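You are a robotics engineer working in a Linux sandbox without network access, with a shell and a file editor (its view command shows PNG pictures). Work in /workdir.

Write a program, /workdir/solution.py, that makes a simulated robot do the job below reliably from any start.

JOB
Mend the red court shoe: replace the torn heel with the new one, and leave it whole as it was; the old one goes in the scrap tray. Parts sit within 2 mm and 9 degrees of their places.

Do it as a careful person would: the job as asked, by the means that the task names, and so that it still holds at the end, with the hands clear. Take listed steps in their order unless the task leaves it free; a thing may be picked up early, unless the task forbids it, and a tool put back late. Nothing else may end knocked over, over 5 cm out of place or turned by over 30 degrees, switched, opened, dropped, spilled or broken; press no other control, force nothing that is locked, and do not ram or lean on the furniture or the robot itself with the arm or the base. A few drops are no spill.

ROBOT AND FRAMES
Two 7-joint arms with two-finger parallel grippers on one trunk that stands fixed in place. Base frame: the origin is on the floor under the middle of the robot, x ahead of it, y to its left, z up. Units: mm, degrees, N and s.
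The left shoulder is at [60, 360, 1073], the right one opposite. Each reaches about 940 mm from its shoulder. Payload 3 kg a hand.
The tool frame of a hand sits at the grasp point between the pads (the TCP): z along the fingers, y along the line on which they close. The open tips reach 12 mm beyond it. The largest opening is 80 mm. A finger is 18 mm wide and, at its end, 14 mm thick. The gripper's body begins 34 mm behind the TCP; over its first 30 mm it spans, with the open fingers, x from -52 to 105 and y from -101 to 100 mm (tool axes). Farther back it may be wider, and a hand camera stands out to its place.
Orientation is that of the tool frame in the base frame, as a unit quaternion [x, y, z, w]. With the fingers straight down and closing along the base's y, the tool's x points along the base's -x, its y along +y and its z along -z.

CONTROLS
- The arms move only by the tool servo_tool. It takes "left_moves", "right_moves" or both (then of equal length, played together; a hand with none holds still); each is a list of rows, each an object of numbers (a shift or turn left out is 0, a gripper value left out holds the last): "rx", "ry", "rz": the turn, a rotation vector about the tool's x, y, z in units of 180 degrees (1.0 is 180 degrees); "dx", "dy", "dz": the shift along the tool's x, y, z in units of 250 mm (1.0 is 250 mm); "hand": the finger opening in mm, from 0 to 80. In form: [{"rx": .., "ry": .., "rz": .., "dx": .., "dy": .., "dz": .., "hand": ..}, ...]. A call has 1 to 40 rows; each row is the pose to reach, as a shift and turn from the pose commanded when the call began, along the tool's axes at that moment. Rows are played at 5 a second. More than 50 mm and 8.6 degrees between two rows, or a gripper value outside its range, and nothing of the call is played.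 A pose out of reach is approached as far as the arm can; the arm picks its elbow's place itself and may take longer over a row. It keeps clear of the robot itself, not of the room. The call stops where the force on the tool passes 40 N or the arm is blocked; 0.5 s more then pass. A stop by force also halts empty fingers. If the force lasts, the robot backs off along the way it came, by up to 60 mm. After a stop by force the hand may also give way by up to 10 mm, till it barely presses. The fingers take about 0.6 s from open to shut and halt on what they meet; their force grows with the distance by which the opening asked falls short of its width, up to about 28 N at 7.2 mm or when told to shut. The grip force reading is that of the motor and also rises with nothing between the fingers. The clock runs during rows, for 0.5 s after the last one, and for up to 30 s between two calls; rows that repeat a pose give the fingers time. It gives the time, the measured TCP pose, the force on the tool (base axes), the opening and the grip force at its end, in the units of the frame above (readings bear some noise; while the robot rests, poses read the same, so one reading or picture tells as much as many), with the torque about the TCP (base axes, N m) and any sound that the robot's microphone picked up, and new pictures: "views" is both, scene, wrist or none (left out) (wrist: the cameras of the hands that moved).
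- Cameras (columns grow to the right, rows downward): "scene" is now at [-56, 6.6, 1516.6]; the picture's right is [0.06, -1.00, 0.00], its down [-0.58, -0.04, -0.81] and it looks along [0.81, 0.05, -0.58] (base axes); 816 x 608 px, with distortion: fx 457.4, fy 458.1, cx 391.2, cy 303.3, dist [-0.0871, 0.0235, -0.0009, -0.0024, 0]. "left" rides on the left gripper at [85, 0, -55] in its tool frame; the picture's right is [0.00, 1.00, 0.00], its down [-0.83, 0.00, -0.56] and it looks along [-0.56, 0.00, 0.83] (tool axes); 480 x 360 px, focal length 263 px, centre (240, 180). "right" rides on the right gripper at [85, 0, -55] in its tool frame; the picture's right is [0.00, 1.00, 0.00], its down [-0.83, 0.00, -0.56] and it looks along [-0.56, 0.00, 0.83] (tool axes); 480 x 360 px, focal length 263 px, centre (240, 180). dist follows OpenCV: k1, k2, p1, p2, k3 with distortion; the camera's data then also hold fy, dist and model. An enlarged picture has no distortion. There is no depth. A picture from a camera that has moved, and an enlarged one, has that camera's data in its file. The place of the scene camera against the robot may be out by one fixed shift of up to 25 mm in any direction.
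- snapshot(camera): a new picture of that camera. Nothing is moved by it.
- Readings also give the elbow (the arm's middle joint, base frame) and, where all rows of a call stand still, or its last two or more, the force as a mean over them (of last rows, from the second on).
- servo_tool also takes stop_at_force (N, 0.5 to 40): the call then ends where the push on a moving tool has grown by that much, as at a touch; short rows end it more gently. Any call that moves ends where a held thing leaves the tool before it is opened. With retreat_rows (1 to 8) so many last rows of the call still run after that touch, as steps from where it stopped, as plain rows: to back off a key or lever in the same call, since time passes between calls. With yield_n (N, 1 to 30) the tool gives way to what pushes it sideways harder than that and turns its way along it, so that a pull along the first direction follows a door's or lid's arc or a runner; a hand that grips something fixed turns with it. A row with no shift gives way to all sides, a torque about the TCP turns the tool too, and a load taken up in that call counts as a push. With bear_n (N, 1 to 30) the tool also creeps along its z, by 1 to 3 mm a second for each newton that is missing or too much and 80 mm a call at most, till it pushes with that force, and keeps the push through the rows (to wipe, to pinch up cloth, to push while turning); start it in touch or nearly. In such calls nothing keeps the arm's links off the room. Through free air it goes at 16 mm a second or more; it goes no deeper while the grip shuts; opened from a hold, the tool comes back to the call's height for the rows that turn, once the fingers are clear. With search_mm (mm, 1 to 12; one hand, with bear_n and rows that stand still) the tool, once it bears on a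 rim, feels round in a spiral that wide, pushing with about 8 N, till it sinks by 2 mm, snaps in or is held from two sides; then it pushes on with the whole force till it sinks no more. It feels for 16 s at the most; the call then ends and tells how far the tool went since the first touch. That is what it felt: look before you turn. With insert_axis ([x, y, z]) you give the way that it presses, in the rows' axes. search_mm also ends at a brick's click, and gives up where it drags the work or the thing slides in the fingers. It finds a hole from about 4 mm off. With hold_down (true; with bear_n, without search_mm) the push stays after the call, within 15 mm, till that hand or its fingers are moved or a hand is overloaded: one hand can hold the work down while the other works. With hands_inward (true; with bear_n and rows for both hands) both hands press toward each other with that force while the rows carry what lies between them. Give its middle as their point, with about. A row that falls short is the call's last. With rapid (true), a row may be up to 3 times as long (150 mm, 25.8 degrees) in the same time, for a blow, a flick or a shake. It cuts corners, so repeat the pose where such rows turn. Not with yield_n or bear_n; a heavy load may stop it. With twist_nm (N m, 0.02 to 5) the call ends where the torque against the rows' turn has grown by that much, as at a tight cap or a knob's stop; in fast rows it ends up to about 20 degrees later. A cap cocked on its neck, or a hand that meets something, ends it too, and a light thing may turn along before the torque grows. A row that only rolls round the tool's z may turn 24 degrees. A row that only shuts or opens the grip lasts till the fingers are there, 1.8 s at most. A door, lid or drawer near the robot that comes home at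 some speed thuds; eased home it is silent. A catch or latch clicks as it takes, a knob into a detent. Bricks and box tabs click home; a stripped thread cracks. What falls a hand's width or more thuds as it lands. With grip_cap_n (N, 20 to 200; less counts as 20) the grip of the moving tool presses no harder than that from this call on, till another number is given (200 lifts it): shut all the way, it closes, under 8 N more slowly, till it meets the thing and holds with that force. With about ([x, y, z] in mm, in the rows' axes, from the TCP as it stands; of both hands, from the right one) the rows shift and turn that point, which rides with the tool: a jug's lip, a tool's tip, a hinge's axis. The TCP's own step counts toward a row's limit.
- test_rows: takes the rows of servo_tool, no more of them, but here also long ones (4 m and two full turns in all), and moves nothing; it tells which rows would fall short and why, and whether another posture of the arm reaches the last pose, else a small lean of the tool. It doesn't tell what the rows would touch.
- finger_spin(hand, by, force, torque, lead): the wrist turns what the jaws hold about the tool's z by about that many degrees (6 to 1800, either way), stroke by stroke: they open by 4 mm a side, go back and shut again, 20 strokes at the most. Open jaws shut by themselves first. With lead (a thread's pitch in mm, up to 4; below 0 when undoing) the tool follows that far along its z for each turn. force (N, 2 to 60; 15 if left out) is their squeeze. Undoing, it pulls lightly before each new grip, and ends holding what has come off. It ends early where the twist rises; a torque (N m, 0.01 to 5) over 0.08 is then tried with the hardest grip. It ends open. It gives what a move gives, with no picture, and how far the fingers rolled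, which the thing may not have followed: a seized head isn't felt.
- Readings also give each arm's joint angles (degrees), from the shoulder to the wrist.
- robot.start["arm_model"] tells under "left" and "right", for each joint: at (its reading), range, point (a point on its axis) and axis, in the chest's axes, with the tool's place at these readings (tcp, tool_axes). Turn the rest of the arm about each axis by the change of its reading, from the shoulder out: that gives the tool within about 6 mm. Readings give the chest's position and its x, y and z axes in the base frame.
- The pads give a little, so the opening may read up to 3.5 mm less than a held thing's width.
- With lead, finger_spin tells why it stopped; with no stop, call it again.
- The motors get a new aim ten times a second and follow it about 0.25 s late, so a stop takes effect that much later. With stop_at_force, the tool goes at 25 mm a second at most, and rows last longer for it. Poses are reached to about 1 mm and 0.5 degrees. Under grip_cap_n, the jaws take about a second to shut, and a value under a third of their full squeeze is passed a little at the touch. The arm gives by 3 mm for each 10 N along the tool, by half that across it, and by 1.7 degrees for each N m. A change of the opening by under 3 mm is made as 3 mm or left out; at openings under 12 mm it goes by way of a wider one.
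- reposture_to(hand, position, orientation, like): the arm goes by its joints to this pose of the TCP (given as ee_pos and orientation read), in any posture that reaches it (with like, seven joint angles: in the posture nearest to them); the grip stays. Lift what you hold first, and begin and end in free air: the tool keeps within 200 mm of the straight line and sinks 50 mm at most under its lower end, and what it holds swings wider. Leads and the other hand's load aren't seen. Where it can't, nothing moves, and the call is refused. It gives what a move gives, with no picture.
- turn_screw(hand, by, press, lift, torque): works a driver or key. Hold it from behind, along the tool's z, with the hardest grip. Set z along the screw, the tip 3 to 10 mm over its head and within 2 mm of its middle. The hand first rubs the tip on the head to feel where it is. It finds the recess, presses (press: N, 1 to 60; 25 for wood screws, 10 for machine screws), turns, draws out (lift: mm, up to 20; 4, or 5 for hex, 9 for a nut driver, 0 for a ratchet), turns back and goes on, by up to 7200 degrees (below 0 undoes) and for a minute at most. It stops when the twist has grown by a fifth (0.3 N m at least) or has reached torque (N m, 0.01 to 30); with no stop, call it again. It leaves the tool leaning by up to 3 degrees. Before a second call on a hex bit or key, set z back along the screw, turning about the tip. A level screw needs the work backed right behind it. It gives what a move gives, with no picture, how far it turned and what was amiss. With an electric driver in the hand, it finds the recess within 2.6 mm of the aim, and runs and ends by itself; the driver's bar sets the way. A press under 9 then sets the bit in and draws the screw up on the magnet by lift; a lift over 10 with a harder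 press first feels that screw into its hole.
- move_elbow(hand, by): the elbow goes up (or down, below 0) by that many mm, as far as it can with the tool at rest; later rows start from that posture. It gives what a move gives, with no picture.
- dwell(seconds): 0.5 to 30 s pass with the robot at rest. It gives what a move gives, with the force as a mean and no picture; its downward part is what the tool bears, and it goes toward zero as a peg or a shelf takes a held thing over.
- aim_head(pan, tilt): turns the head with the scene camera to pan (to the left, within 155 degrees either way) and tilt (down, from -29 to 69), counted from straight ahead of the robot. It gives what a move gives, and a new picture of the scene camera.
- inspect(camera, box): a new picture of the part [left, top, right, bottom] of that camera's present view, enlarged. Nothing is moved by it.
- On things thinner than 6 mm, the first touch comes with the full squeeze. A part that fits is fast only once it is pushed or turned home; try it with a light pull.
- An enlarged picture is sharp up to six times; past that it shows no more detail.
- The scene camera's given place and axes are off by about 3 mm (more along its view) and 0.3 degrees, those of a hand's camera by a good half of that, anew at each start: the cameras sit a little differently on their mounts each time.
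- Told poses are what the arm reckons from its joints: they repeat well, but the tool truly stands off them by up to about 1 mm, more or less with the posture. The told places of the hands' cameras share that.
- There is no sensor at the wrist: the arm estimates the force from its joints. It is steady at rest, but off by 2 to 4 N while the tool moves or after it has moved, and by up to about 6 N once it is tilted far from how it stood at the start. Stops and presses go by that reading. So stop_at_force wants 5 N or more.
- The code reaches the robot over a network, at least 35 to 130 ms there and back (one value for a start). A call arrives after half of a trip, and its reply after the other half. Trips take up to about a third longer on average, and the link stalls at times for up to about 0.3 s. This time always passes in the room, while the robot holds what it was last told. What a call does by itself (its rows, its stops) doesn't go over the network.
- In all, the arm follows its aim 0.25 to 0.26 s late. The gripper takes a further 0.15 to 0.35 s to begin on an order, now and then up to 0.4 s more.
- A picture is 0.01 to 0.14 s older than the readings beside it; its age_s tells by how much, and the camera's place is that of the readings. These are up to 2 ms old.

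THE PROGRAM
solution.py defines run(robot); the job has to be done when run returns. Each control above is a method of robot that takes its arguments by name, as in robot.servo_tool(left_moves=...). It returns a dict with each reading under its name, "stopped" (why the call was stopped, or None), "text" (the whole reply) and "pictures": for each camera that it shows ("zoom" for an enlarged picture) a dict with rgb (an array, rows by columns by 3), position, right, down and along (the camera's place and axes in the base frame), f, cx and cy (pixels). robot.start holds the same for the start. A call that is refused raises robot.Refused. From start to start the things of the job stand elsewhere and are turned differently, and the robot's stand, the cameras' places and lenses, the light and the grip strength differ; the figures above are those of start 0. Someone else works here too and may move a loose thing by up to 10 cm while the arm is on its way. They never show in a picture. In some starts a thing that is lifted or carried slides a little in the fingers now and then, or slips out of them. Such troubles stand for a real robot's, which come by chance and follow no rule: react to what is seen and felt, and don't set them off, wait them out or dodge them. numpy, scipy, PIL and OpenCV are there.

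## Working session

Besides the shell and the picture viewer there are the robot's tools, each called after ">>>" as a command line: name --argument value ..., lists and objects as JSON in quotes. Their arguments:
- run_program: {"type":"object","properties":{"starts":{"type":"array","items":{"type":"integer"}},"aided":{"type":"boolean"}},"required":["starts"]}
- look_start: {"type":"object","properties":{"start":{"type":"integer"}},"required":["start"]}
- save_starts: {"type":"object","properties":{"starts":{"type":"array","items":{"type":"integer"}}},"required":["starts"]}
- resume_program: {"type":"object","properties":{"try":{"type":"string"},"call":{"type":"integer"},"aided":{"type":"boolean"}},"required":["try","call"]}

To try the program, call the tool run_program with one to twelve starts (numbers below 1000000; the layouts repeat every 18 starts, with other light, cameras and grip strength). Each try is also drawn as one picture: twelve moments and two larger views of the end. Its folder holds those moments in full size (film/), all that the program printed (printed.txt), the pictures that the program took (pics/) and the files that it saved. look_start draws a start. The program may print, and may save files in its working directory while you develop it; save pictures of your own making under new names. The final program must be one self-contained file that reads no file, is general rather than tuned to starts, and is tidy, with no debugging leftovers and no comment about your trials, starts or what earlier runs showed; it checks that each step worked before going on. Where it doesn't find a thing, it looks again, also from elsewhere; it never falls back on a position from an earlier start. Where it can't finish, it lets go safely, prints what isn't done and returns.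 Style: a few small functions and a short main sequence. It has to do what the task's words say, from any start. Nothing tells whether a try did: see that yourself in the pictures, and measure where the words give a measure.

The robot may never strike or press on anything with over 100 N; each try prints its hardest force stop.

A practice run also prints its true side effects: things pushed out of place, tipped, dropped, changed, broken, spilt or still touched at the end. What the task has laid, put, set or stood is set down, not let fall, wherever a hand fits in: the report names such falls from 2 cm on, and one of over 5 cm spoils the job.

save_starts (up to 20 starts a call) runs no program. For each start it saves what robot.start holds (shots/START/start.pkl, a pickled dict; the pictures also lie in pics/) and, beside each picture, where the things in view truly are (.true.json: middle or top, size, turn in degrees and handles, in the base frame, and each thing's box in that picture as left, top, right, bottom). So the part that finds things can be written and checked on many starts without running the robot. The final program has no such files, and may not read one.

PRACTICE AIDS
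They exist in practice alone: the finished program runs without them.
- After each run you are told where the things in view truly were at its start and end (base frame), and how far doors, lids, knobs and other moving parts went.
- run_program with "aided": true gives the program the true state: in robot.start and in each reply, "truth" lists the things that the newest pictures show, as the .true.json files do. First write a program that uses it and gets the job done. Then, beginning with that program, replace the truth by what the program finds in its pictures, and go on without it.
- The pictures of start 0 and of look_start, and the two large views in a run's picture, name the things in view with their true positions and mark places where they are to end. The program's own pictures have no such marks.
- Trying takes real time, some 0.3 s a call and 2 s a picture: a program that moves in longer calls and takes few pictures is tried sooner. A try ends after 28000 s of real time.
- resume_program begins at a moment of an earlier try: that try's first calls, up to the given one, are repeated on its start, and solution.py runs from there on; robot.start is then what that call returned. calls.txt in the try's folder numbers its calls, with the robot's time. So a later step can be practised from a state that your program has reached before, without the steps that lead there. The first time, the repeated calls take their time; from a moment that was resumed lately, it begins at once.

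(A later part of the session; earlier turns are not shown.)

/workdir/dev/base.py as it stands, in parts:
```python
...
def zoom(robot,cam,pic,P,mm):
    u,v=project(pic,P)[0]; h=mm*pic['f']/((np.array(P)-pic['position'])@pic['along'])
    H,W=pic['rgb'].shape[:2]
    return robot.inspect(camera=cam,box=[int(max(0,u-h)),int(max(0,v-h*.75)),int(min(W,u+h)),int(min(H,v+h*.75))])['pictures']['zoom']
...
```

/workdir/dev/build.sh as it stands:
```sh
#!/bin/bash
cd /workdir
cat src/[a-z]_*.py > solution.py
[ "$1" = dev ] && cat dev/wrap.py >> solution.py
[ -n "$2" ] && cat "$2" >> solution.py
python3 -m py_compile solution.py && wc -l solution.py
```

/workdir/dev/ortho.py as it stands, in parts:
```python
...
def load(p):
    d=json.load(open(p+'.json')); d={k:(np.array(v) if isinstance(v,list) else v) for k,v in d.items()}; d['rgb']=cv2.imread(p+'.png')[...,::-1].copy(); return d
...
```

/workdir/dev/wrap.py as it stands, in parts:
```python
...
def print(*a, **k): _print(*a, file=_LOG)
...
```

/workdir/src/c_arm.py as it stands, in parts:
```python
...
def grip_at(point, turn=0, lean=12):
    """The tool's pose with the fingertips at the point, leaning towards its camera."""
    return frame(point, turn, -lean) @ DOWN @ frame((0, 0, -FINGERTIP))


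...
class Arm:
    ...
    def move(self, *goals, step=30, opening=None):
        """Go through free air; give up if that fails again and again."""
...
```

```bash
cd /workdir; cat > solution.py <<'E'
def run(robot):
    r = robot.aim_head(pan=-3, tilt=38)
    for o in r["truth"]:
        if "heel" in o["name"] or "shoe" in o["name"]: print({k: v for k, v in o.items() if k != "box"})
E
tail -2 runs/060_start92/calls.txt; python3 - <<'E'
from PIL import Image
import glob
fs=sorted(glob.glob('/workdir/runs/060_start92/pics/*zoom.png'))
print([f[-12:-9] for f in fs])
ims=[Image.open(f).resize((320,240)) for f in fs[-24:]]
m=Image.new('RGB',(320*6,240*4))
for k,i in enumerate(ims): m.paste(i,(k%6*320,k//6*240))
m.save('/tmp/m.png')
E
```

```text
125 240.7 s inspect
126 245.4 s servo_tool
['002', '005', '007', '009', '011', '013', '015', '017', '020', '022', '024', '027', '044', '047', '062', '064', '072', '074', '077', '079', '081', '084', '097', '099', '106', '109', '117', '120', '122', '124', '131', '133', '140', '142', '151', '153']
```

>>> resume_program --try "060_start92" --call 126 --aided true

```text
start 92: the program ran to its end; ended at 247 s after 1 calls; force stops 0; side effects: none; picture: runs/063_start92/film.png
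truly, at the start (base frame, mm): new heel middle [614.0, 83.0, 873.0], turned 123.0 degrees; small heel tip middle [711.0, -77.0, 1006.0], turned 90.0 degrees; torn heel middle [711.0, -76.0, 984.0], turned 90.0 degrees; scrap tray top [665.0, -190.0, 854.0], turned -91.0 degrees; red court shoe middle [712.0, 15.0, 945.0], turned 90.0 degrees; leaflet middle [880.0, 47.0, 983.0], turned -88.0 degrees
truly, at the end (base frame, mm): new heel middle [714.0, -76.0, 984.0], turned 91.0 degrees; small heel tip middle [714.0, -76.0, 1006.0], turned 90.0 degrees; torn heel middle [666.0, -199.0, 877.0], turned 90.0 degrees; scrap tray top [665.0, -190.0, 854.0], turned -91.0 degrees
truly, parts that move: top stock chest drawer slides from 0 (shut) to 343 (open) mm: 0 at the start, 0 to 0 on the way, 0 at the end; second stock chest drawer slides from 0 (shut) to 343 (open) mm: 0 at the start, 0 to 0 on the way, 0 at the end
{'name': 'new heel', 'centre': [714.0, -76.0, 984.0], 'size': [56.0, 56.0, 46.0], 'yaw': 91.0, 'tilt': 1, 'foot_top_z': [960.0, 1008.0]}
{'name': 'small heel tip', 'centre': [714.0, -76.0, 1006.0], 'size': [26.0, 26.0, 20.0], 'yaw': 90.0, 'tilt': 1, 'foot_top_z': [995.0, 1016.0]}
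{'name': 'torn heel', 'centre': [666.0, -199.0, 877.0], 'size': [56.0, 56.0, 46.0], 'yaw': 90.0, 'tilt': 0, 'foot_top_z': [854.0, 900.0]}
```

View /tmp/m.png

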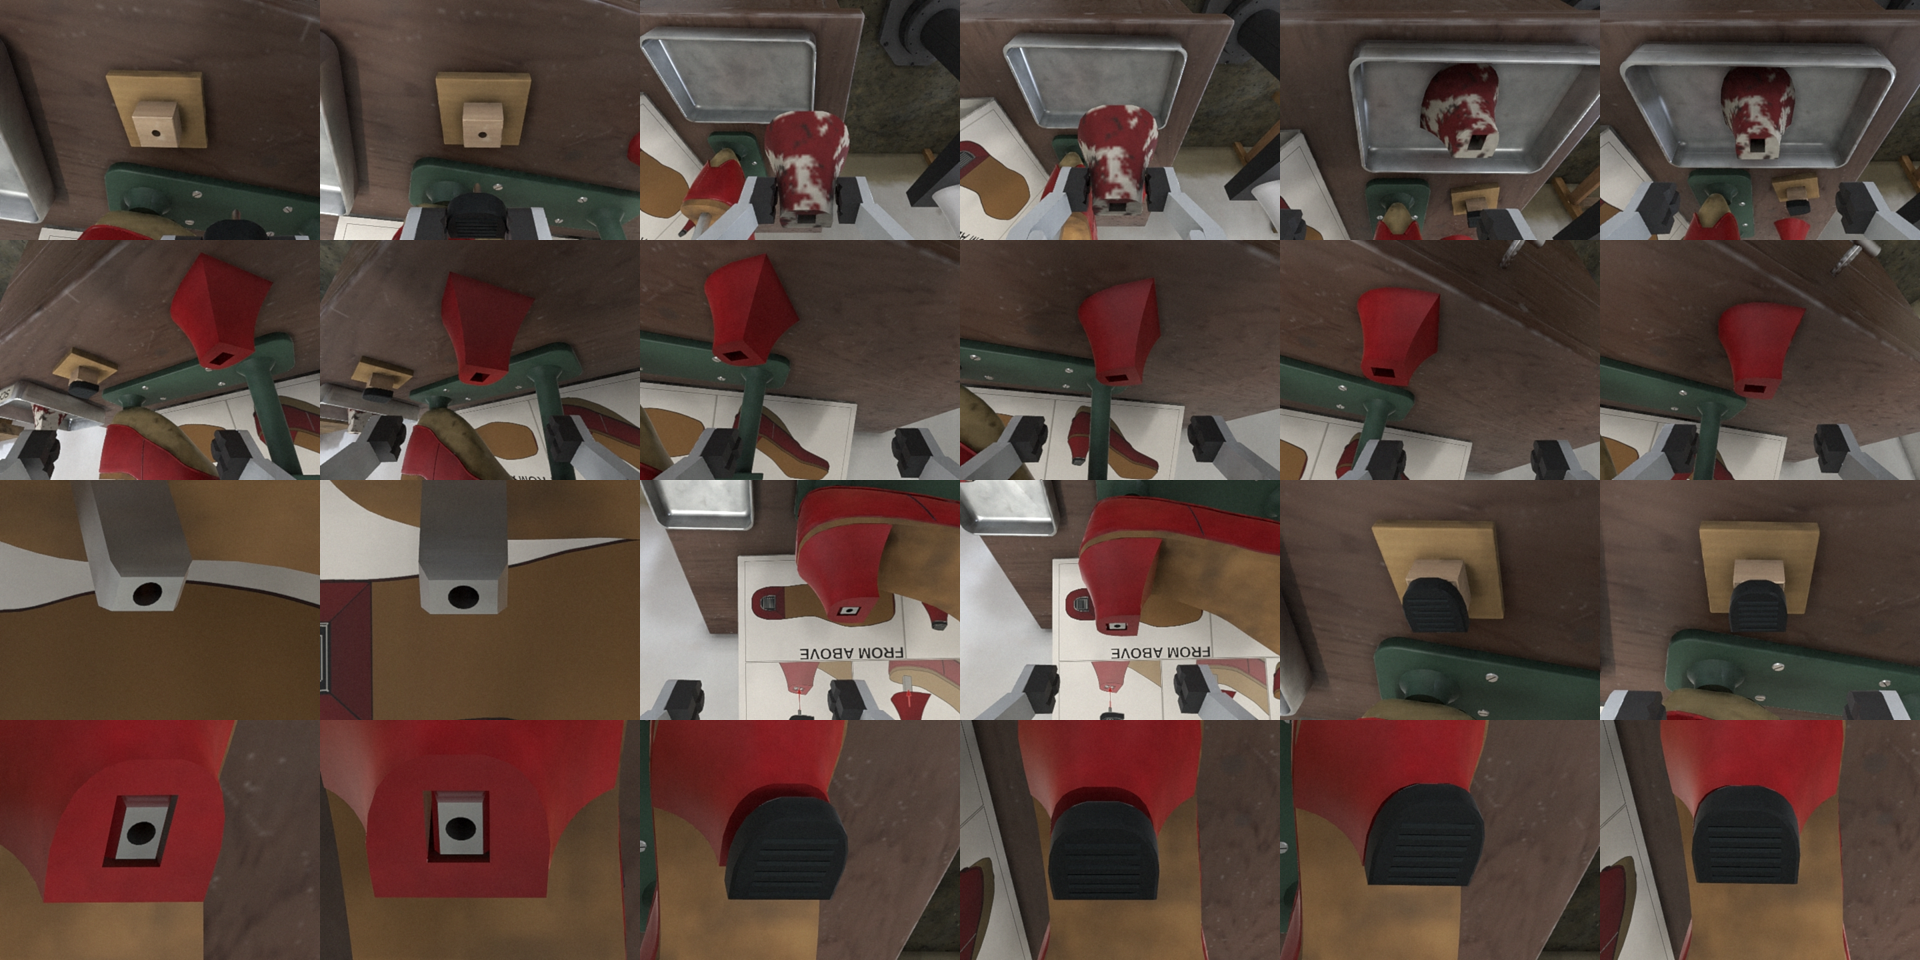

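```bash
cd /workdir; cat src/[a-z]_*.py > solution.py; cat >> solution.py <<'E'

def run(robot):
    robot.start = dict(robot.start); 
    pics = {c: robot.snapshot(camera=c)["pictures"][c] for c in ("scene", "left", "right")}
    robot.start["pictures"] = pics
    arm = Arm(robot, "left"); seen = {}
    for goal in (grip_at((560, 150, 1200)), grip_at((620, 40, 1130))):
        arm.move(goal, opening=80)
        for o in robot.snapshot(camera="left")["truth"]:
            if "heel" in o["name"] or "shoe" in o["name"]: seen[o["name"]] = {k: v for k, v in o.items() if k != "box"}
    for o in seen.values(): print(o)
E
python3 - <<'E'
import json,glob
for f in glob.glob('/workdir/shots/2/pics/*.true.json')[:3]:
    t=json.load(open(f)); t=t.get('things',t) if isinstance(t,dict) else t
    for o in t:
        if 'shoe' in o['name'] or 'torn' in o['name'] or 'tip' in o['name']: print(o)
E
```

```text
{'name': 'small heel tip', 'centre': [711.0, -76.0, 1006.0], 'size': [26.0, 26.0, 20.0], 'yaw': 90.0, 'tilt': 0, 'foot_top_z': [996.0, 1016.0], 'box': [395, 260, 406, 268]}
{'name': 'torn heel', 'centre': [711.0, -76.0, 984.0], 'size': [56.0, 56.0, 46.0], 'yaw': 90.0, 'tilt': 0, 'foot_top_z': [961.0, 1008.0], 'box': [388, 267, 410, 288]}
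{'name': 'red court shoe', 'centre': [712.0, 15.0, 945.0], 'size': [237.0, 84.0, 142.0], 'yaw': 90.0, 'tilt': 0, 'foot_top_z': [874.0, 1016.0], 'box': [316, 256, 410, 308]}
{'name': 'small heel tip', 'centre': [711.0, -76.0, 1006.0], 'size': [26.0, 26.0, 20.0], 'yaw': 90.0, 'tilt': 0, 'foot_top_z': [996.0, 1016.0], 'box': [379, 208, 405, 226]}
{'name': 'torn heel', 'centre': [711.0, -76.0, 984.0], 'size': [56.0, 56.0, 46.0], 'yaw': 90.0, 'tilt': 0, 'foot_top_z': [961.0, 1008.0], 'box': [354, 177, 402, 219]}
{'name': 'red court shoe', 'centre': [712.0, 15.0, 945.0], 'size': [237.0, 84.0, 142.0], 'yaw': 90.0, 'tilt': 0, 'foot_top_z': [874.0, 1016.0], 'box': [344, 158, 480, 241]}
{'name': 'small heel tip', 'centre': [711.0, -76.0, 1006.0], 'size': [26.0, 26.0, 20.0], 'yaw': 90.0, 'tilt': 0, 'foot_top_z': [996.0, 1016.0], 'box': [17, 161, 45, 180]}
{'name': 'torn heel', 'centre': [711.0, -76.0, 984.0], 'size': [56.0, 56.0, 46.0], 'yaw': 90.0, 'tilt': 0, 'foot_top_z': [961.0, 1008.0], 'box': [23, 135, 77, 177]}
{'name': 'red court shoe', 'centre': [712.0, 15.0, 945.0], 'size': [237.0, 84.0, 142.0], 'yaw': 90.0, 'tilt': 0, 'foot_top_z': [874.0, 1016.0], 'box': [33, 122, 193, 198]}
```

>>> resume_program --try "060_start92" --call 126 --aided true

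```text
start 92: the program ran to its end; ended at 251 s after 7 calls; force stops 0; side effects: none; picture: runs/064_start92/film.png
truly, at the start (base frame, mm): new heel middle [614.0, 83.0, 873.0], turned 123.0 degrees; small heel tip middle [711.0, -77.0, 1006.0], turned 90.0 degrees; torn heel middle [711.0, -76.0, 984.0], turned 90.0 degrees; scrap tray top [665.0, -190.0, 854.0], turned -91.0 degrees; red court shoe middle [712.0, 15.0, 945.0], turned 90.0 degrees; leaflet middle [880.0, 47.0, 983.0], turned -88.0 degrees
truly, at the end (base frame, mm): new heel middle [714.0, -76.0, 984.0], turned 91.0 degrees; small heel tip middle [714.0, -76.0, 1006.0], turned 90.0 degrees; torn heel middle [666.0, -199.0, 877.0], turned 90.0 degrees; scrap tray top [665.0, -190.0, 854.0], turned -91.0 degrees; red court shoe middle [712.0, 15.0, 945.0], turned 91.0 degrees; drilled block middle [620.0, -59.0, 862.0], turned -76.0 degrees; leaflet middle [880.0, 47.0, 983.0], turned -88.0 degrees; scrap tray middle [665.0, -190.0, 864.0], turned -91.0 degrees; top stock chest drawer middle [705.0, 100.0, 723.0], slid to 0.0 (shut 0.0, open 343.0)
truly, parts that move: top stock chest drawer slides from 0 (shut) to 343 (open) mm: 0 at the start, 0 to 0 on the way, 0 at the end
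{'name': 'new heel', 'centre': [714.0, -76.0, 984.0], 'size': [56.0, 56.0, 46.0], 'yaw': 91.0, 'tilt': 1, 'foot_top_z': [960.0, 1008.0]}
{'name': 'small heel tip', 'centre': [714.0, -76.0, 1006.0], 'size': [26.0, 26.0, 20.0], 'yaw': 90.0, 'tilt': 1, 'foot_top_z': [995.0, 1016.0]}
{'name': 'torn heel', 'centre': [666.0, -199.0, 877.0], 'size': [56.0, 56.0, 46.0], 'yaw': 90.0, 'tilt': 0, 'foot_top_z': [854.0, 900.0]}
{'name': 'red court shoe', 'centre': [712.0, 15.0, 945.0], 'size': [237.0, 84.0, 142.0], 'yaw': 91.0, 'tilt': 1, 'foot_top_z': [873.0, 1017.0]}
```

```bash
cd /workdir; dev/build.sh; cmp solution.py dev/fallback_v2.py && echo same
```

```text
985 solution.py
same
```

>>> run_program --starts '[94,95,96,97,98,99,100,101,102,103,104,105]'

```text
start 94: the program ran to its end; ended at 234 s after 76 calls; force stops 0; side effects: re tip on the floor; picture: runs/065_start94/film.png
truly, at the start (base frame, mm): new heel middle [676.0, 136.0, 873.0], turned -27.0 degrees; small heel tip middle [711.0, -177.0, 1006.0], turned 90.0 degrees; torn heel middle [711.0, -176.0, 984.0], turned 90.0 degrees; scrap tray top [702.0, -280.0, 854.0], turned -86.0 degrees; red court shoe middle [712.0, -85.0, 945.0], turned 90.0 degrees; scrap tray middle [702.0, -280.0, 864.0], turned -86.0 degrees; drilled block middle [606.0, -145.0, 862.0], turned -67.0 degrees
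truly, at the end (base frame, mm): new heel middle [676.0, 136.0, 873.0], turned -27.0 degrees; small heel tip middle [131.0, -234.0, 7.0], turned 77.0 degrees; torn heel middle [711.0, -176.0, 984.0], turned 90.0 degrees; scrap tray top [702.0, -280.0, 854.0], turned -86.0 degrees
truly, parts that move: top stock chest drawer slides from 0 (shut) to 343 (open) mm: 0 at the start, 0 to 0 on the way, 0 at the end
Trying to park the tip in the drilled block: the heel tip slipped out of the right hand.
Trying to park the tip in the drilled block: the heel tip is not where it was.
Trying to park the tip in the drilled block: the heel tip is not where it was.
Trying to park the tip in the drilled block: the heel tip is not to be seen.
Not done: park the tip in the drilled block; put the torn heel into the scrap tray; put the new heel over the post; click the tip into the new heel.

start 95: the program ran to its end; ended at 216 s after 110 calls; force stops 0; side effects: none; picture: runs/065_start95/film.png
truly, at the start (base frame, mm): new heel middle [729.0, 179.0, 873.0], turned -50.0 degrees; small heel tip middle [711.0, -176.0, 1006.0], turned 90.0 degrees; torn heel middle [711.0, -176.0, 984.0], turned 90.0 degrees; scrap tray top [643.0, -291.0, 854.0], turned -95.0 degrees; red court shoe middle [712.0, -85.0, 945.0], turned 90.0 degrees; drilled block middle [598.0, -150.0, 862.0], turned -73.0 degrees
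truly, at the end (base frame, mm): new heel middle [714.0, -176.0, 984.0], turned 90.0 degrees; small heel tip middle [714.0, -176.0, 1006.0], turned 90.0 degrees; torn heel middle [644.0, -290.0, 877.0], turned 91.0 degrees; scrap tray top [643.0, -291.0, 854.0], turned -95.0 degrees; scrap tray middle [643.0, -291.0, 864.0], turned -95.0 degrees
truly, parts that move: top stock chest drawer slides from 0 (shut) to 343 (open) mm: 0 at the start, 0 to 0 on the way, 0 at the end; second stock chest drawer slides from 0 (shut) to 343 (open) mm: 0 at the start, 0 to 0 on the way, 0 at the end
The shoe is mended.

start 96: the program ran to its end; ended at 235 s after 110 calls; force stops 0; side effects: none; picture: runs/065_start96/film.png
truly, at the start (base frame, mm): new heel middle [725.0, 230.0, 873.0], turned 80.0 degrees; small heel tip middle [761.0, -76.0, 1006.0], turned 90.0 degrees; torn heel middle [761.0, -76.0, 984.0], turned 90.0 degrees; scrap tray top [713.0, -185.0, 854.0], turned -81.0 degrees; red court shoe middle [762.0, 15.0, 945.0], turned 90.0 degrees; drilled block middle [666.0, 1.0, 862.0], turned -111.0 degrees
truly, at the end (base frame, mm): new heel middle [762.0, -76.0, 984.0], turned 91.0 degrees; small heel tip middle [762.0, -77.0, 1006.0], turned 91.0 degrees; torn heel middle [712.0, -188.0, 877.0], turned 89.0 degrees; scrap tray top [713.0, -185.0, 854.0], turned -81.0 degrees
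truly, parts that move: top stock chest drawer slides from 0 (shut) to 343 (open) mm: 0 at the start, 0 to 0 on the way, 0 at the end; second stock chest drawer slides from 0 (shut) to 343 (open) mm: 0 at the start, 0 to 0 on the way, 0 at the end
Trying to put the new heel over the post: the new heel is not where it was.
The shoe is mended.

start 97: the program ran to its end; ended at 248 s after 116 calls; force stops 0; side effects: none; picture: runs/065_start97/film.png
truly, at the start (base frame, mm): new heel middle [639.0, 225.0, 873.0], turned 131.0 degrees; small heel tip middle [711.0, -77.0, 1006.0], turned 90.0 degrees; torn heel middle [711.0, -76.0, 984.0], turned 90.0 degrees; scrap tray top [674.0, -186.0, 854.0], turned -97.0 degrees; scrap tray middle [674.0, -186.0, 864.0], turned -97.0 degrees; red court shoe middle [712.0, 15.0, 945.0], turned 90.0 degrees; leaflet middle [878.0, -21.0, 983.0], turned -90.0 degrees; drilled block middle [607.0, 46.0, 862.0], turned -67.0 degrees
truly, at the end (base frame, mm): new heel middle [712.0, -76.0, 984.0], turned 90.0 degrees; small heel tip middle [711.0, -77.0, 1006.0], turned 90.0 degrees; torn heel middle [674.0, -185.0, 877.0], turned 90.0 degrees; scrap tray top [674.0, -186.0, 854.0], turned -97.0 degrees
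truly, parts that move: top stock chest drawer slides from 0 (shut) to 343 (open) mm: 0 at the start, 0 to 0 on the way, 0 at the end; second stock chest drawer slides from 0 (shut) to 343 (open) mm: 0 at the start, 0 to 0 on the way, 0 at the end
Trying to put the new heel over the post: the new heel is hard to get at.
The shoe is mended.

start 98: the program ran to its end; ended at 220 s after 108 calls; force stops 0; side effects: none; picture: runs/065_start98/film.png
truly, at the start (base frame, mm): new heel middle [608.0, 148.0, 873.0], turned 38.0 degrees; small heel tip middle [711.0, -77.0, 1006.0], turned 90.0 degrees; torn heel middle [711.0, -76.0, 984.0], turned 90.0 degrees; scrap tray top [655.0, -185.0, 854.0], turned -95.0 degrees; red court shoe middle [712.0, 15.0, 945.0], turned 90.0 degrees; drilled block middle [617.0, 19.0, 862.0], turned -116.0 degrees; scrap tray middle [655.0, -185.0, 864.0], turned -95.0 degrees
truly, at the end (base frame, mm): new heel middle [712.0, -77.0, 984.0], turned 90.0 degrees; small heel tip middle [712.0, -77.0, 1006.0], turned 90.0 degrees; torn heel middle [654.0, -184.0, 877.0], turned 90.0 degrees; scrap tray top [655.0, -185.0, 854.0], turned -95.0 degrees
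truly, parts that move: top stock chest drawer slides from 0 (shut) to 343 (open) mm: 0 at the start, 0 to 0 on the way, 0 at the end; second stock chest drawer slides from 0 (shut) to 343 (open) mm: 0 at the start, 0 to 0 on the way, 0 at the end
The shoe is mended.

start 99: the program ran to its end; ended at 224 s after 104 calls; force stops 0; side effects: none; picture: runs/065_start99/film.png
truly, at the start (base frame, mm): new heel middle [683.0, 289.0, 873.0], turned 65.0 degrees; small heel tip middle [711.0, -27.0, 1006.0], turned 90.0 degrees; torn heel middle [711.0, -26.0, 984.0], turned 90.0 degrees; scrap tray top [637.0, -130.0, 854.0], turned -91.0 degrees; red court shoe middle [712.0, 65.0, 945.0], turned 90.0 degrees; drilled block middle [602.0, 101.0, 862.0], turned -69.0 degrees; scrap tray middle [637.0, -130.0, 864.0], turned -91.0 degrees
truly, at the end (base frame, mm): new heel middle [712.0, -27.0, 984.0], turned 90.0 degrees; small heel tip middle [711.0, -27.0, 1006.0], turned 89.0 degrees; torn heel middle [637.0, -131.0, 877.0], turned 90.0 degrees; scrap tray top [637.0, -130.0, 854.0], turned -91.0 degrees
truly, parts that move: top stock chest drawer slides from 0 (shut) to 343 (open) mm: 0 at the start, 0 to 0 on the way, 0 at the end; second stock chest drawer slides from 0 (shut) to 343 (open) mm: 0 at the start, 0 to 0 on the way, 0 at the end
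The shoe is mended.

start 100: the program ran to its end; ended at 221 s after 104 calls; force stops 0; side effects: none; picture: runs/065_start100/film.png
truly, at the start (base frame, mm): new heel middle [693.0, 215.0, 873.0], turned 75.0 degrees; small heel tip middle [761.0, -77.0, 1006.0], turned 90.0 degrees; torn heel middle [761.0, -76.0, 984.0], turned 90.0 degrees; scrap tray top [724.0, -190.0, 854.0], turned -94.0 degrees; red court shoe middle [762.0, 15.0, 945.0], turned 90.0 degrees
truly, at the end (base frame, mm): new heel middle [761.0, -77.0, 984.0], turned 90.0 degrees; small heel tip middle [761.0, -77.0, 1006.0], turned 89.0 degrees; torn heel middle [724.0, -191.0, 877.0], turned 90.0 degrees; scrap tray top [724.0, -190.0, 854.0], turned -94.0 degrees
truly, parts that move: top stock chest drawer slides from 0 (shut) to 343 (open) mm: 0 at the start, 0 to 0 on the way, 0 at the end; second stock chest drawer slides from 0 (shut) to 343 (open) mm: 0 at the start, 0 to 0 on the way, 0 at the end
The shoe is mended.

start 101: the program ran to its end; ended at 167 s after 85 calls; force stops 0; side effects: none; picture: runs/065_start101/film.png
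truly, at the start (base frame, mm): new heel middle [719.0, 189.0, 873.0], turned 88.0 degrees; small heel tip middle [761.0, -76.0, 1006.0], turned 90.0 degrees; torn heel middle [761.0, -76.0, 984.0], turned 90.0 degrees; scrap tray top [722.0, -192.0, 854.0], turned -96.0 degrees; red court shoe middle [762.0, 15.0, 945.0], turned 90.0 degrees; scrap tray middle [722.0, -192.0, 864.0], turned -96.0 degrees
truly, at the end (base frame, mm): new heel middle [801.0, 162.0, 873.0], turned 76.0 degrees; small heel tip middle [668.0, 4.0, 872.0], turned 15.0 degrees; torn heel middle [722.0, -192.0, 877.0], turned 90.0 degrees; scrap tray top [722.0, -192.0, 854.0], turned -96.0 degrees
truly, parts that move: top stock chest drawer slides from 0 (shut) to 343 (open) mm: 0 at the start, 0 to 0 on the way, 0 at the end; second stock chest drawer slides from 0 (shut) to 343 (open) mm: 0 at the start, 0 to 0 on the way, 0 at the end
Trying to put the new heel over the post: the fingers did not get hold of the new heel.
Trying to put the new heel over the post: the new heel is not where it was.
Trying to put the new heel over the post: the new heel lies otherwise than it seemed.
Trying to put the new heel over the post: there is no room for a hand at the new heel.
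Not done: put the new heel over the post; click the tip into the new heel.

start 102: the program ran to its end; ended at 242 s after 116 calls; force stops 0; side effects: none; picture: runs/065_start102/film.png
truly, at the start (base frame, mm): new heel middle [710.0, 162.0, 873.0], turned 54.0 degrees; small heel tip middle [761.0, -127.0, 1006.0], turned 90.0 degrees; torn heel middle [761.0, -126.0, 984.0], turned 90.0 degrees; scrap tray top [736.0, -233.0, 854.0], turned -94.0 degrees
truly, at the end (base frame, mm): new heel middle [761.0, -126.0, 984.0], turned 91.0 degrees; small heel tip middle [761.0, -127.0, 1006.0], turned 90.0 degrees; torn heel middle [736.0, -233.0, 877.0], turned 90.0 degrees; scrap tray top [736.0, -233.0, 854.0], turned -94.0 degrees
truly, parts that move: top stock chest drawer slides from 0 (shut) to 343 (open) mm: 0 at the start, 0 to 0 on the way, 0 at the end; second stock chest drawer slides from 0 (shut) to 343 (open) mm: 0 at the start, 0 to 0 on the way, 0 at the end
Trying to put the new heel over the post: the new heel is hard to get at.
The shoe is mended.

start 103: the program ran to its end; ended at 624 s after 231 calls; force stops 0; side effects: none; picture: runs/065_start103/film.png
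truly, at the start (base frame, mm): new heel middle [627.0, 203.0, 873.0], turned 150.0 degrees; small heel tip middle [711.0, -77.0, 1006.0], turned 90.0 degrees; torn heel middle [711.0, -76.0, 984.0], turned 90.0 degrees; scrap tray top [675.0, -190.0, 854.0], turned -87.0 degrees; red court shoe middle [712.0, 15.0, 945.0], turned 90.0 degrees; scrap tray middle [675.0, -190.0, 864.0], turned -87.0 degrees; drilled block middle [614.0, 39.0, 862.0], turned -104.0 degrees
truly, at the end (base frame, mm): new heel middle [710.0, -76.0, 984.0], turned 90.0 degrees; small heel tip middle [729.0, -39.0, 977.0], turned -108.0 degrees; torn heel middle [674.0, -190.0, 877.0], turned 90.0 degrees; scrap tray top [675.0, -190.0, 854.0], turned -87.0 degrees
truly, parts that move: top stock chest drawer slides from 0 (shut) to 343 (open) mm: 0 at the start, 0 to 0 on the way, 0 at the end; second stock chest drawer slides from 0 (shut) to 343 (open) mm: 0 at the start, 0 to 0 on the way, 0 at the end
Trying to put the new heel over the post: the new heel is hard to get at.
Trying to click the tip into the new heel: the heel tip is not on the shoe.
Trying to click the tip into the new heel: the heel tip is not where it was.
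Trying to click the tip into the new heel: the heel tip is not where it was.
Trying to click the tip into the new heel: the heel tip is not where it was.
Trying to click the tip into the new heel: the heel tip seems to lie where no hand can go.
Trying to click the tip into the new heel: the heel tip is not to be seen.
Not done: click the tip into the new heel.

start 104: the program ran to its end; ended at 236 s after 111 calls; force stops 0; side effects: none; picture: runs/065_start104/film.png
truly, at the start (base frame, mm): new heel middle [678.0, 218.0, 873.0], turned -96.0 degrees; small heel tip middle [711.0, -77.0, 1006.0], turned 90.0 degrees; torn heel middle [711.0, -76.0, 984.0], turned 90.0 degrees; scrap tray top [670.0, -181.0, 854.0], turned -87.0 degrees; red court shoe middle [712.0, 15.0, 945.0], turned 90.0 degrees; scrap tray middle [670.0, -181.0, 864.0], turned -87.0 degrees
truly, at the end (base frame, mm): new heel middle [711.0, -76.0, 984.0], turned 89.0 degrees; small heel tip middle [711.0, -77.0, 1006.0], turned 89.0 degrees; torn heel middle [669.0, -182.0, 877.0], turned 89.0 degrees; scrap tray top [670.0, -181.0, 854.0], turned -87.0 degrees
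truly, parts that move: top stock chest drawer slides from 0 (shut) to 343 (open) mm: 0 at the start, 0 to 0 on the way, 0 at the end; second stock chest drawer slides from 0 (shut) to 343 (open) mm: 0 at the start, 0 to 0 on the way, 0 at the end
Trying to put the new heel over the post: the new heel is not where it was.
The shoe is mended.

start 105: the program ran to its end; ended at 242 s after 116 calls; force stops 0; side effects: none; picture: runs/065_start105/film.png
truly, at the start (base frame, mm): new heel middle [738.0, 201.0, 873.0], turned -55.0 degrees; small heel tip middle [761.0, -77.0, 1006.0], turned 90.0 degrees; torn heel middle [761.0, -76.0, 984.0], turned 90.0 degrees; scrap tray top [703.0, -177.0, 854.0], turned -94.0 degrees; red court shoe middle [762.0, 15.0, 945.0], turned 90.0 degrees
truly, at the end (base frame, mm): new heel middle [761.0, -76.0, 984.0], turned 90.0 degrees; small heel tip middle [761.0, -77.0, 1006.0], turned 89.0 degrees; torn heel middle [703.0, -178.0, 877.0], turned 90.0 degrees; scrap tray top [703.0, -177.0, 854.0], turned -94.0 degrees
truly, parts that move: top stock chest drawer slides from 0 (shut) to 343 (open) mm: 0 at the start, 0 to 0 on the way, 0 at the end; second stock chest drawer slides from 0 (shut) to 343 (open) mm: 0 at the start, 0 to 0 on the way, 0 at the end
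Trying to put the new heel over the post: the new heel is hard to get at.
The shoe is mended.
```

```bash
cd /workdir; for s in 94 101 103; do echo == $s; awk '{printf "%s:%s%s ", $1,$2,substr($4,1,1)}' runs/065_start$s/calls.txt | cut -c1-1500; echo; done; cat dev/mkres.py; cat > dev/zooms.py <<'E'
import sys,glob
from PIL import Image,ImageDraw
fs=sorted(glob.glob(f'/workdir/runs/{sys.argv[1]}/pics/*zoom.png'))
fs=[f for f in fs if int(sys.argv[2])<=int(f[-12:-9])<=int(sys.argv[3])]
n=4; m=Image.new('RGB',(320*n,240*((len(fs)+n-1)//n)))
for k,f in enumerate(fs):
    i=Image.open(f).convert('RGB').resize((320,240)); ImageDraw.Draw(i).text((3,3),f[-12:-9],fill='yellow'); m.paste(i,(k%n*320,k//n*240))
m.save('/tmp/m.png'); print(len(fs))
E
ls runs/065_start103/pics | grep zoom.png | cut -c1-3 | tr '\n' ' '; python3 dev/zooms.py 065_start103 100 160
```

```text
== 94
1:3.6s 2:3.6i 3:6.0s 4:6.0i 5:7.2a 6:7.3i 7:8.8a 8:8.9i 9:16.7s 10:16.7i 11:18.3s 12:18.4i 13:20.0s 14:20.1i 15:21.6s 16:21.7i 17:28.0s 18:29.1s 19:31.5s 20:33.6s 21:35.1s 22:39.4s 23:41.4s 24:45.1s 25:47.3s 26:52.7s 27:56.1s 28:57.7d 29:59.9s 30:61.2s 31:69.7s 32:69.8i 33:71.3s 34:71.4i 35:79.3s 36:80.4a 37:80.5i 38:90.4a 39:90.5i 40:97.5a 41:97.6i 42:104.7a 43:104.8i 44:112.9s 45:113.1i 46:121.7s 47:121.8i 48:131.0s 49:135.2s 50:135.3i 51:143.4s 52:143.4i 53:152.5s 54:156.3s 55:156.3i 56:157.9s 57:157.9i 58:163.1s 59:164.4a 60:164.5i 61:172.9a 62:173.0i 63:178.8a 64:178.9i 65:185.1a 66:185.1i 67:193.4s 68:193.5i 69:201.8s 70:201.9i 71:211.7s 72:216.0s 73:216.0i 74:224.5s 75:224.5i 76:234.2s 

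== 101
1:2.8s 2:2.9i 3:5.5s 4:5.6i 5:6.8a 6:6.9i 7:8.4a 8:8.5i 9:12.5a 10:12.7i 11:14.0a 12:14.2i 13:15.5a 14:15.7i 15:19.6s 16:19.8i 17:23.7s 18:23.8i 19:25.4s 20:25.5i 21:27.4s 22:27.5i 23:29.1s 24:29.3i 25:35.4s 26:36.6s 27:39.2s 28:41.4s 29:42.9s 30:47.3s 31:49.3s 32:53.3s 33:55.5s 34:61.0s 35:65.1s 36:65.2i 37:66.8s 38:67.0i 39:68.8s 40:73.5s 41:75.3s 42:76.9s 43:81.1s 44:82.1s 45:86.5s 46:88.7s 47:91.9s 48:94.6s 49:94.7i 50:96.4s 51:96.5i 52:98.4s 53:102.5s 54:104.5s 55:106.1s 56:107.7s 57:107.8i 58:109.4s 59:109.5i 60:115.7s 61:120.4s 62:120.5i 63:122.1s 64:122.2i 65:125.1s 66:129.5s 67:131.8s 68:133.9s 69:135.8s 70:137.8s 71:137.8i 72:139.5s 73:139.6i 74:145.3s 75:146.6a 76:146.8i 77:154.2s 78:154.3i 79:156.1s 80:156.2i 81:159.6s 82:159.7i 83:161.5s 84:161.6i 85:167.2s 

== 103
1:2.6s 2:2.6i 3:5.4s 4:5.5i 5:6.6a 6:6.6i 7:8.1a 8:8.2i 9:16.3s 10:16.4i 11:18.0s 12:18.0i 13:19.7s 14:19.7i 15:21.3s 16:21.4i 17:27.7s 18:28.9s 19:31.1s 20:33.3s 21:34.3s 22:38.7s 23:40.6s 24:44.6s 25:46.8s 26:52.2s 27:56.4s 28:56.5i 29:58.0s 30:58.1i 31:59.8s 32:62.2s 33:63.4s 34:64.5s 35:66.6s 36:67.8s 37:69.0s 38:71.8s 39:72.9s 40:74.1s 41:76.3s 42:77.5s 43:78.7s 44:81.2s 45:82.4s 46:83.5s 47:86.2s 48:87.4s 49:88.6s 50:91.2s 51:92.4s 52:93.5s 53:97.7s 54:99.7s 55:101.2s 56:105.2s 57:106.2s 58:110.5s 59:112.7s 60:115.9s 61:118.6s 62:118.6i 63:120.2s 64:120.3i 65:121.9s 66:126.0s 67:128.3s 68:129.9s 69:131.5s 70:131.5i 71:133.1s 72:133.2i 73:140.4s 74:140.5i 75:142.1s 76:142.1i 77:144.3s 78:148.7s 79:150.6s 80:153.2s 81:155.4s 82:159.9s 83:161.9s 84:163.4s 85:167.3s 86:167.4i 87:168.9s 88:169.0i 89:171.2s 90:175.6s 91:177.8s 92:180.3s 93:185.0s 94:185.0i 95:186.6s 96:186.7i 97:188.5s 98:196.4s 99:200.3s 100:202.3s 101:203.9s 102:205.5s 103:205.5i 104:207.1s 105:207.3i 106:212.0s 107:212.0i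 108:213.6s 109:213.7i 110:216.6s 111:220.9s 112:222.9s 113:225.5s 114:229.2s 115:229.2i 116:230.8s 117:230.8i 118:232.8s 119:236.0s 120:238.0s 121:239.6s 122:241.1s 123:241.2i 124:242.8s 125:242.8i 126:247.5s 127:248.6a 128:248.7i 129:256.7a 130:256.8i 131:262.6a 132:262.7i 133:269.0a 134:269.1i 135:278.3s 136:278.4i 137:286.4s 138:286.4i 139:296.7s 140:300.4s 141:300.4i 142:309.4s 143:309.4i 144:318.2s 145:321.8s 146:321.9i 147:323.5s 148:323.5i 149:328.8s 150:330.1a 151:330.1i 152:338.0

# mkres.py RUN STEP LOST [DONE...]: harness that resumes a step with the places of an earlier run
import pickle,sys,numpy as np,os
run,step,lost=sys.argv[1:4]
L=[e for e in pickle.load(open(f'runs/{run}/log.pkl','rb')) if e[0]=='match']
first=lambda n:next(e[5] for e in L if e[1]==n and e[6]>(.25 if n in('TRAY','HEEL','BLOCK') else 0))
seat=first('HEAD'); err=(first('STAND')-seat)[:3,3]; P={'STAND':seat}
for n in 'LEAFLET','TRAY','HEEL','BLOCK':
    p=first(n).copy(); p[:3,3]-=err; P[n]=p
b=[e[5] for e in L if e[1]=='BLOCK' and len(e[2])==2]
if b: P['BLOCK']=P['TIP']=b[0]
P.pop(lost,None)
open('/tmp/res.py','w').write(f'''
def _custom(robot):
    work = Workplace(robot); work.scene_error = np.array({err.tolist()})
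    work.places = {{{", ".join(f"{n}: np.array({p.tolist()})" for n,p in P.items())}}}
    work.handled = {lost}
    print("The shoe is mended." if attempt(work, {step}) else "FAILED")
''')
os.system('dev/build.sh dev /tmp/res.py')
002 005 007 009 012 014 016 019 036 039 080 083 090 092 095 097 109 112 119 121 129 132 134 136 143 145 152 154 158 160 162 164 166 169 172 175 178 180 184 186 188 190 192 194 198 200 204 206 209 211 213 215 217 219 223 225 229 231 234 236 238 240 242 244 248 250 253 255 257 259 261 263 266 269 14
```

View /tmp/m.png

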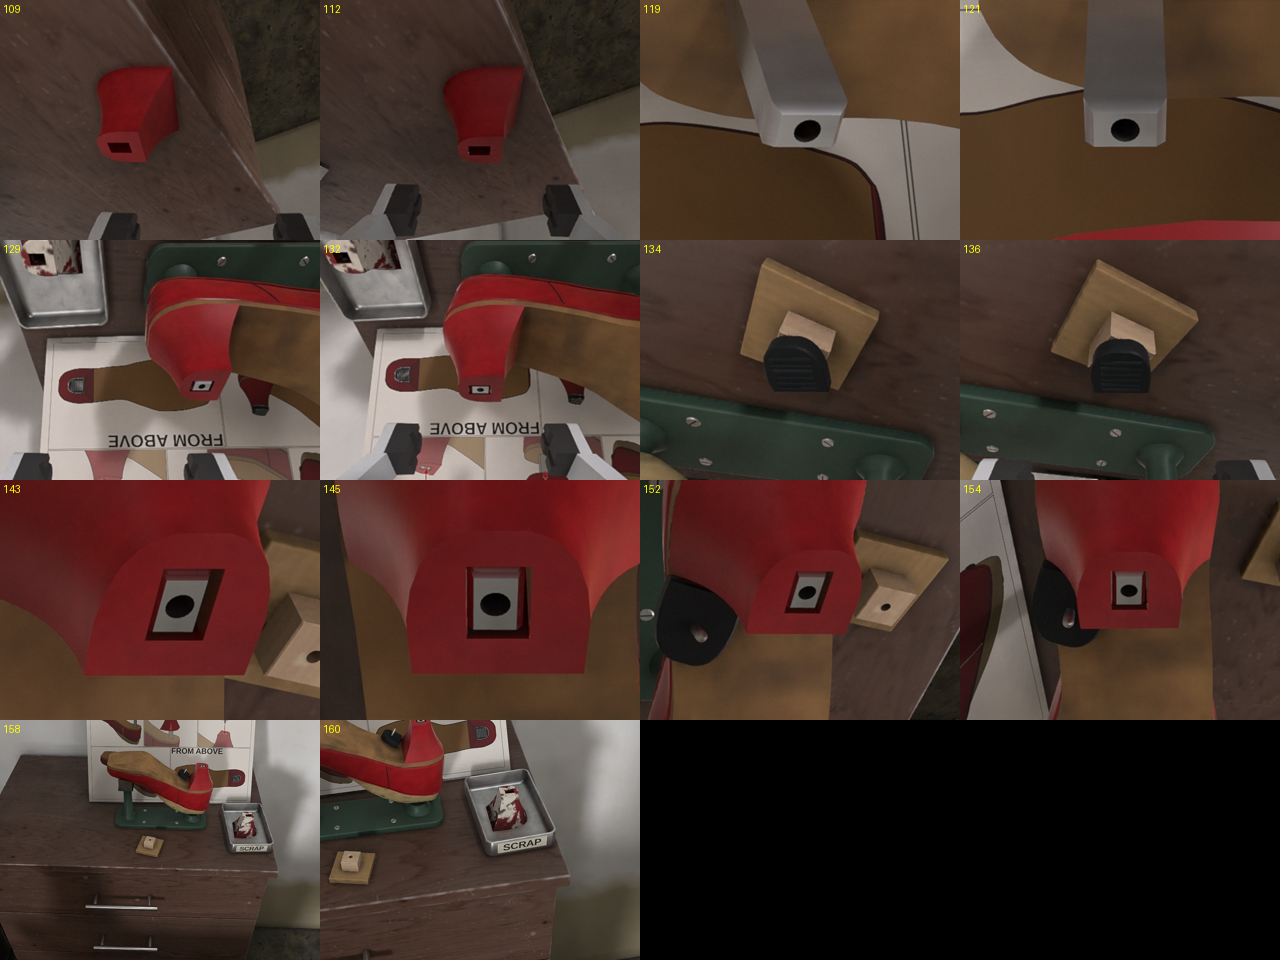

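```bash
cd /workdir; cat > dev/probe.py <<'E'
import numpy as np
from scipy.spatial.transform import Rotation
def run(robot):
    s = robot.start
    for side in ("right",):
        R = Rotation.from_quat(s[side + "_orientation"])
        print(side, s[side + "_ee_pos"], np.round((R * Rotation.from_euler("y", 180, degrees=True)).as_euler("ZYX", degrees=True), 1), "F", s[side + "_contact_force"], "w", s[side + "_grip_width"], s["stopped"])
    r = robot.snapshot(camera="right")
    robot.inspect(camera="right", box=[150, 200, 330, 335])
    for o in r["truth"]:
        if "tip" in o["name"] or "new" in o["name"] or "block" in o["name"]:
            print(o["name"], o.get("centre"), o.get("yaw"), o.get("tilt"), o.get("foot_top_z"), "in hand", np.round(R.inv().apply(np.subtract(o["centre"], s["right_ee_pos"])), 1))
E
cp dev/probe.py solution.py
```

```text
(no output)
```

>>> resume_program --try "065_start103" --call 118 --aided true

```text
start 103: the program ran to its end; ended at 233 s after 2 calls; force stops 0; side effects: re tip is still touched; picture: runs/066_start103/film.png
truly, at the start (base frame, mm): new heel middle [627.0, 203.0, 873.0], turned 150.0 degrees; small heel tip middle [711.0, -77.0, 1006.0], turned 90.0 degrees; torn heel middle [711.0, -76.0, 984.0], turned 90.0 degrees; scrap tray top [675.0, -190.0, 854.0], turned -87.0 degrees; red court shoe middle [712.0, 15.0, 945.0], turned 90.0 degrees; scrap tray middle [675.0, -190.0, 864.0], turned -87.0 degrees; drilled block middle [614.0, 39.0, 862.0], turned -104.0 degrees
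truly, at the end (base frame, mm): new heel middle [710.0, -77.0, 984.0], turned 90.0 degrees; small heel tip middle [710.0, -77.0, 1027.0], turned 90.0 degrees; torn heel middle [674.0, -190.0, 877.0], turned 90.0 degrees; scrap tray top [675.0, -190.0, 854.0], turned -87.0 degrees; red court shoe middle [712.0, 14.0, 945.0], turned 90.0 degrees; leaflet middle [871.0, -4.0, 983.0], turned -89.0 degrees; scrap tray middle [675.0, -190.0, 864.0], turned -87.0 degrees; drilled block middle [611.0, 36.0, 862.0], turned -105.0 degrees; top stock chest drawer middle [705.0, 100.0, 723.0], slid to 0.0 (shut 0.0, open 343.0)
truly, parts that move: top stock chest drawer slides from 0 (shut) to 343 (open) mm: 0 at the start, 0 to 0 on the way, 0 at the end; second stock chest drawer slides from 0 (shut) to 343 (open) mm: 0 at the start, 0 to 0 on the way, 0 at the end
right [709.4, -76.1, 1042.9] [ 90.5 -11.9   0.2] F [0.3, -1.0, -1.6] w 24.9 None
new heel [710.0, -77.0, 984.0] 90.0 0 [961.0, 1008.0] in hand [13.1 -0.8 57.4]
small heel tip [710.0, -77.0, 1027.0] 90.0 0 [1017.0, 1037.0] in hand [ 4.2 -0.6 15.4]
drilled block [611.0, 36.0, 862.0] -105.0 0 [850.0, 874.0] in hand [-73.   96.8 200.7]
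```

>>> resume_program --try "065_start103" --call 119 --aided true

```text
start 103: the program ran to its end; ended at 236 s after 2 calls; force stops 0; side effects: re tip is still touched; picture: runs/067_start103/film.png
truly, at the start (base frame, mm): new heel middle [627.0, 203.0, 873.0], turned 150.0 degrees; small heel tip middle [711.0, -77.0, 1006.0], turned 90.0 degrees; torn heel middle [711.0, -76.0, 984.0], turned 90.0 degrees; scrap tray top [675.0, -190.0, 854.0], turned -87.0 degrees; red court shoe middle [712.0, 15.0, 945.0], turned 90.0 degrees; scrap tray middle [675.0, -190.0, 864.0], turned -87.0 degrees; drilled block middle [614.0, 39.0, 862.0], turned -104.0 degrees
truly, at the end (base frame, mm): new heel middle [710.0, -76.0, 984.0], turned 90.0 degrees; small heel tip middle [710.0, -77.0, 1015.0], turned 90.0 degrees; torn heel middle [674.0, -190.0, 877.0], turned 90.0 degrees; scrap tray top [675.0, -190.0, 854.0], turned -87.0 degrees; red court shoe middle [712.0, 14.0, 945.0], turned 90.0 degrees; leaflet middle [871.0, -4.0, 983.0], turned -89.0 degrees; scrap tray middle [675.0, -190.0, 864.0], turned -87.0 degrees; drilled block middle [611.0, 36.0, 862.0], turned -105.0 degrees; top stock chest drawer middle [705.0, 100.0, 723.0], slid to 0.0 (shut 0.0, open 343.0)
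truly, parts that move: top stock chest drawer slides from 0 (shut) to 343 (open) mm: 0 at the start, 0 to 0 on the way, 0 at the end
right [709.9, -76.0, 1030.5] [ 89.9 -12.1   0.1] F [0.2, 0.1, 2.8] w 25.1 stopped in row 13 (right hand): the force on the tool changed by as much as was asked; the commanded pose now lies on the row's line, as far along as the tool got
new heel [710.0, -76.0, 984.0] 90.0 0 [961.0, 1008.0] in hand [ 9.7 -0.2 45.5]
small heel tip [710.0, -77.0, 1015.0] 90.0 0 [1004.0, 1025.0] in hand [ 4.2 -0.1 14.9]
drilled block [611.0, 36.0, 862.0] -105.0 0 [850.0, 874.0] in hand [-74.1  98.8 188.3]
```

>>> resume_program --try "065_start94" --call 27 --aided true

```text
start 94: the program ran to its end; ended at 56 s after 2 calls; force stops 0; side effects: re tip on the floor; picture: runs/068_start94/film.png
truly, at the start (base frame, mm): new heel middle [676.0, 136.0, 873.0], turned -27.0 degrees; small heel tip middle [711.0, -177.0, 1006.0], turned 90.0 degrees; torn heel middle [711.0, -176.0, 984.0], turned 90.0 degrees; scrap tray top [702.0, -280.0, 854.0], turned -86.0 degrees; red court shoe middle [712.0, -85.0, 945.0], turned 90.0 degrees; scrap tray middle [702.0, -280.0, 864.0], turned -86.0 degrees; drilled block middle [606.0, -145.0, 862.0], turned -67.0 degrees
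truly, at the end (base frame, mm): new heel middle [676.0, 136.0, 873.0], turned -27.0 degrees; small heel tip middle [133.0, -212.0, 77.0], turned 138.0 degrees; torn heel middle [711.0, -176.0, 984.0], turned 90.0 degrees; scrap tray top [702.0, -280.0, 854.0], turned -86.0 degrees; red court shoe middle [712.0, -85.0, 945.0], turned 90.0 degrees; drilled block middle [606.0, -145.0, 862.0], turned -67.0 degrees; scrap tray middle [702.0, -280.0, 864.0], turned -86.0 degrees; leaflet middle [899.0, -102.0, 983.0], turned -90.0 degrees; top stock chest drawer middle [705.0, 0.0, 723.0], slid to 0.0 (shut 0.0, open 343.0)
truly, parts that move: top stock chest drawer slides from 0 (shut) to 343 (open) mm: 0 at the start, 0 to 0 on the way, 0 at the end
right [590.5, -98.1, 1002.3] [ 15.1 -11.9  -0.1] F [0.1, 1.3, -0.8] w 0.0 stopped in row 14 (right hand): the held thing left the tool; the commanded pose is now the measured one
new heel [676.0, 136.0, 873.0] -27.0 0 [850.0, 896.0] in hand [-113.9  203.8  155.9]
small heel tip [222.0, -189.0, 394.0] 154.0 114 [375.0, 413.0] in hand [496.9   9.2 516.8]
drilled block [606.0, -145.0, 862.0] -67.0 0 [850.0, 874.0] in hand [ 26.3 -49.1 137.9]
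```

```bash
cd /workdir; ls runs/065_start101/pics | grep zoom.png | cut -c1-3 | tr '\n' ' '; python3 dev/zooms.py 065_start101 76 140; cat dev/t_room2.py; grep -h "MOVED" runs/*/log.txt | awk '{print $2,$3}' | sort | uniq -c; grep -n "sunk\|depth" dev/src_v4/e_job.py
```

```text
002 005 007 009 011 013 015 017 020 022 024 027 044 047 062 064 072 074 078 081 090 092 096 098 101 103 105 9
exec(open('dev/lib.py').read())
class R:
    start={s+k:v for s in('left','right') for k,v in (('_ee_pos',[500,0,1200]),('_orientation',[0,1,0,0]),('_grip_width',80),('_joint angles',[0]*7))}
    start['pictures']={s:dict(position=np.zeros(3)) for s in('left','right')}
for run,lost in ('050_start29',0),('050_start27',0):
    L=[e for _,_,e in entries(run,'match')]
    first=lambda n:next(e[5] for e in L if e[1]==n)
    w=Workplace(R); seat=first('HEAD'); err=(first('STAND')-seat)[:3,3]
    w.places={STAND:seat,**{globals()[n]:shifted(first(n),-err) for n in('LEAFLET','TRAY','BLOCK','HEEL')}}
    was=next(e[5] for e in L if e[1]=='TORN' and len(e[2])==2); w.handled=TORN
    for way in product(ALL_ROUND,LEANS):
        g=grip_on(TORN,was,*way); p=was@g
        if abs(g[2,1])<.27: print(run,way,f"{g[2,1]:.2f} room {w.room(w.right,p):.0f} reach {w.right.spare_reach(p):.0f} hand {w.clearance(carry(p,HAND)):.0f} fing {w.clearance(carry(p,FINGERS)):.0f}",p[:3,3]) if w.room(w.right,p)>-8 else 0
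     28 new heel
     17 scrap tray
     64 small heel
     48 torn heel
129:def insert(work, arm, goal, depth, force=5):
134:        arm.move(lifted(aim, depth + 14), lifted(aim, depth + 8), step=8)
137:        arm.move(lifted(aim, depth + 14), step=8)
```

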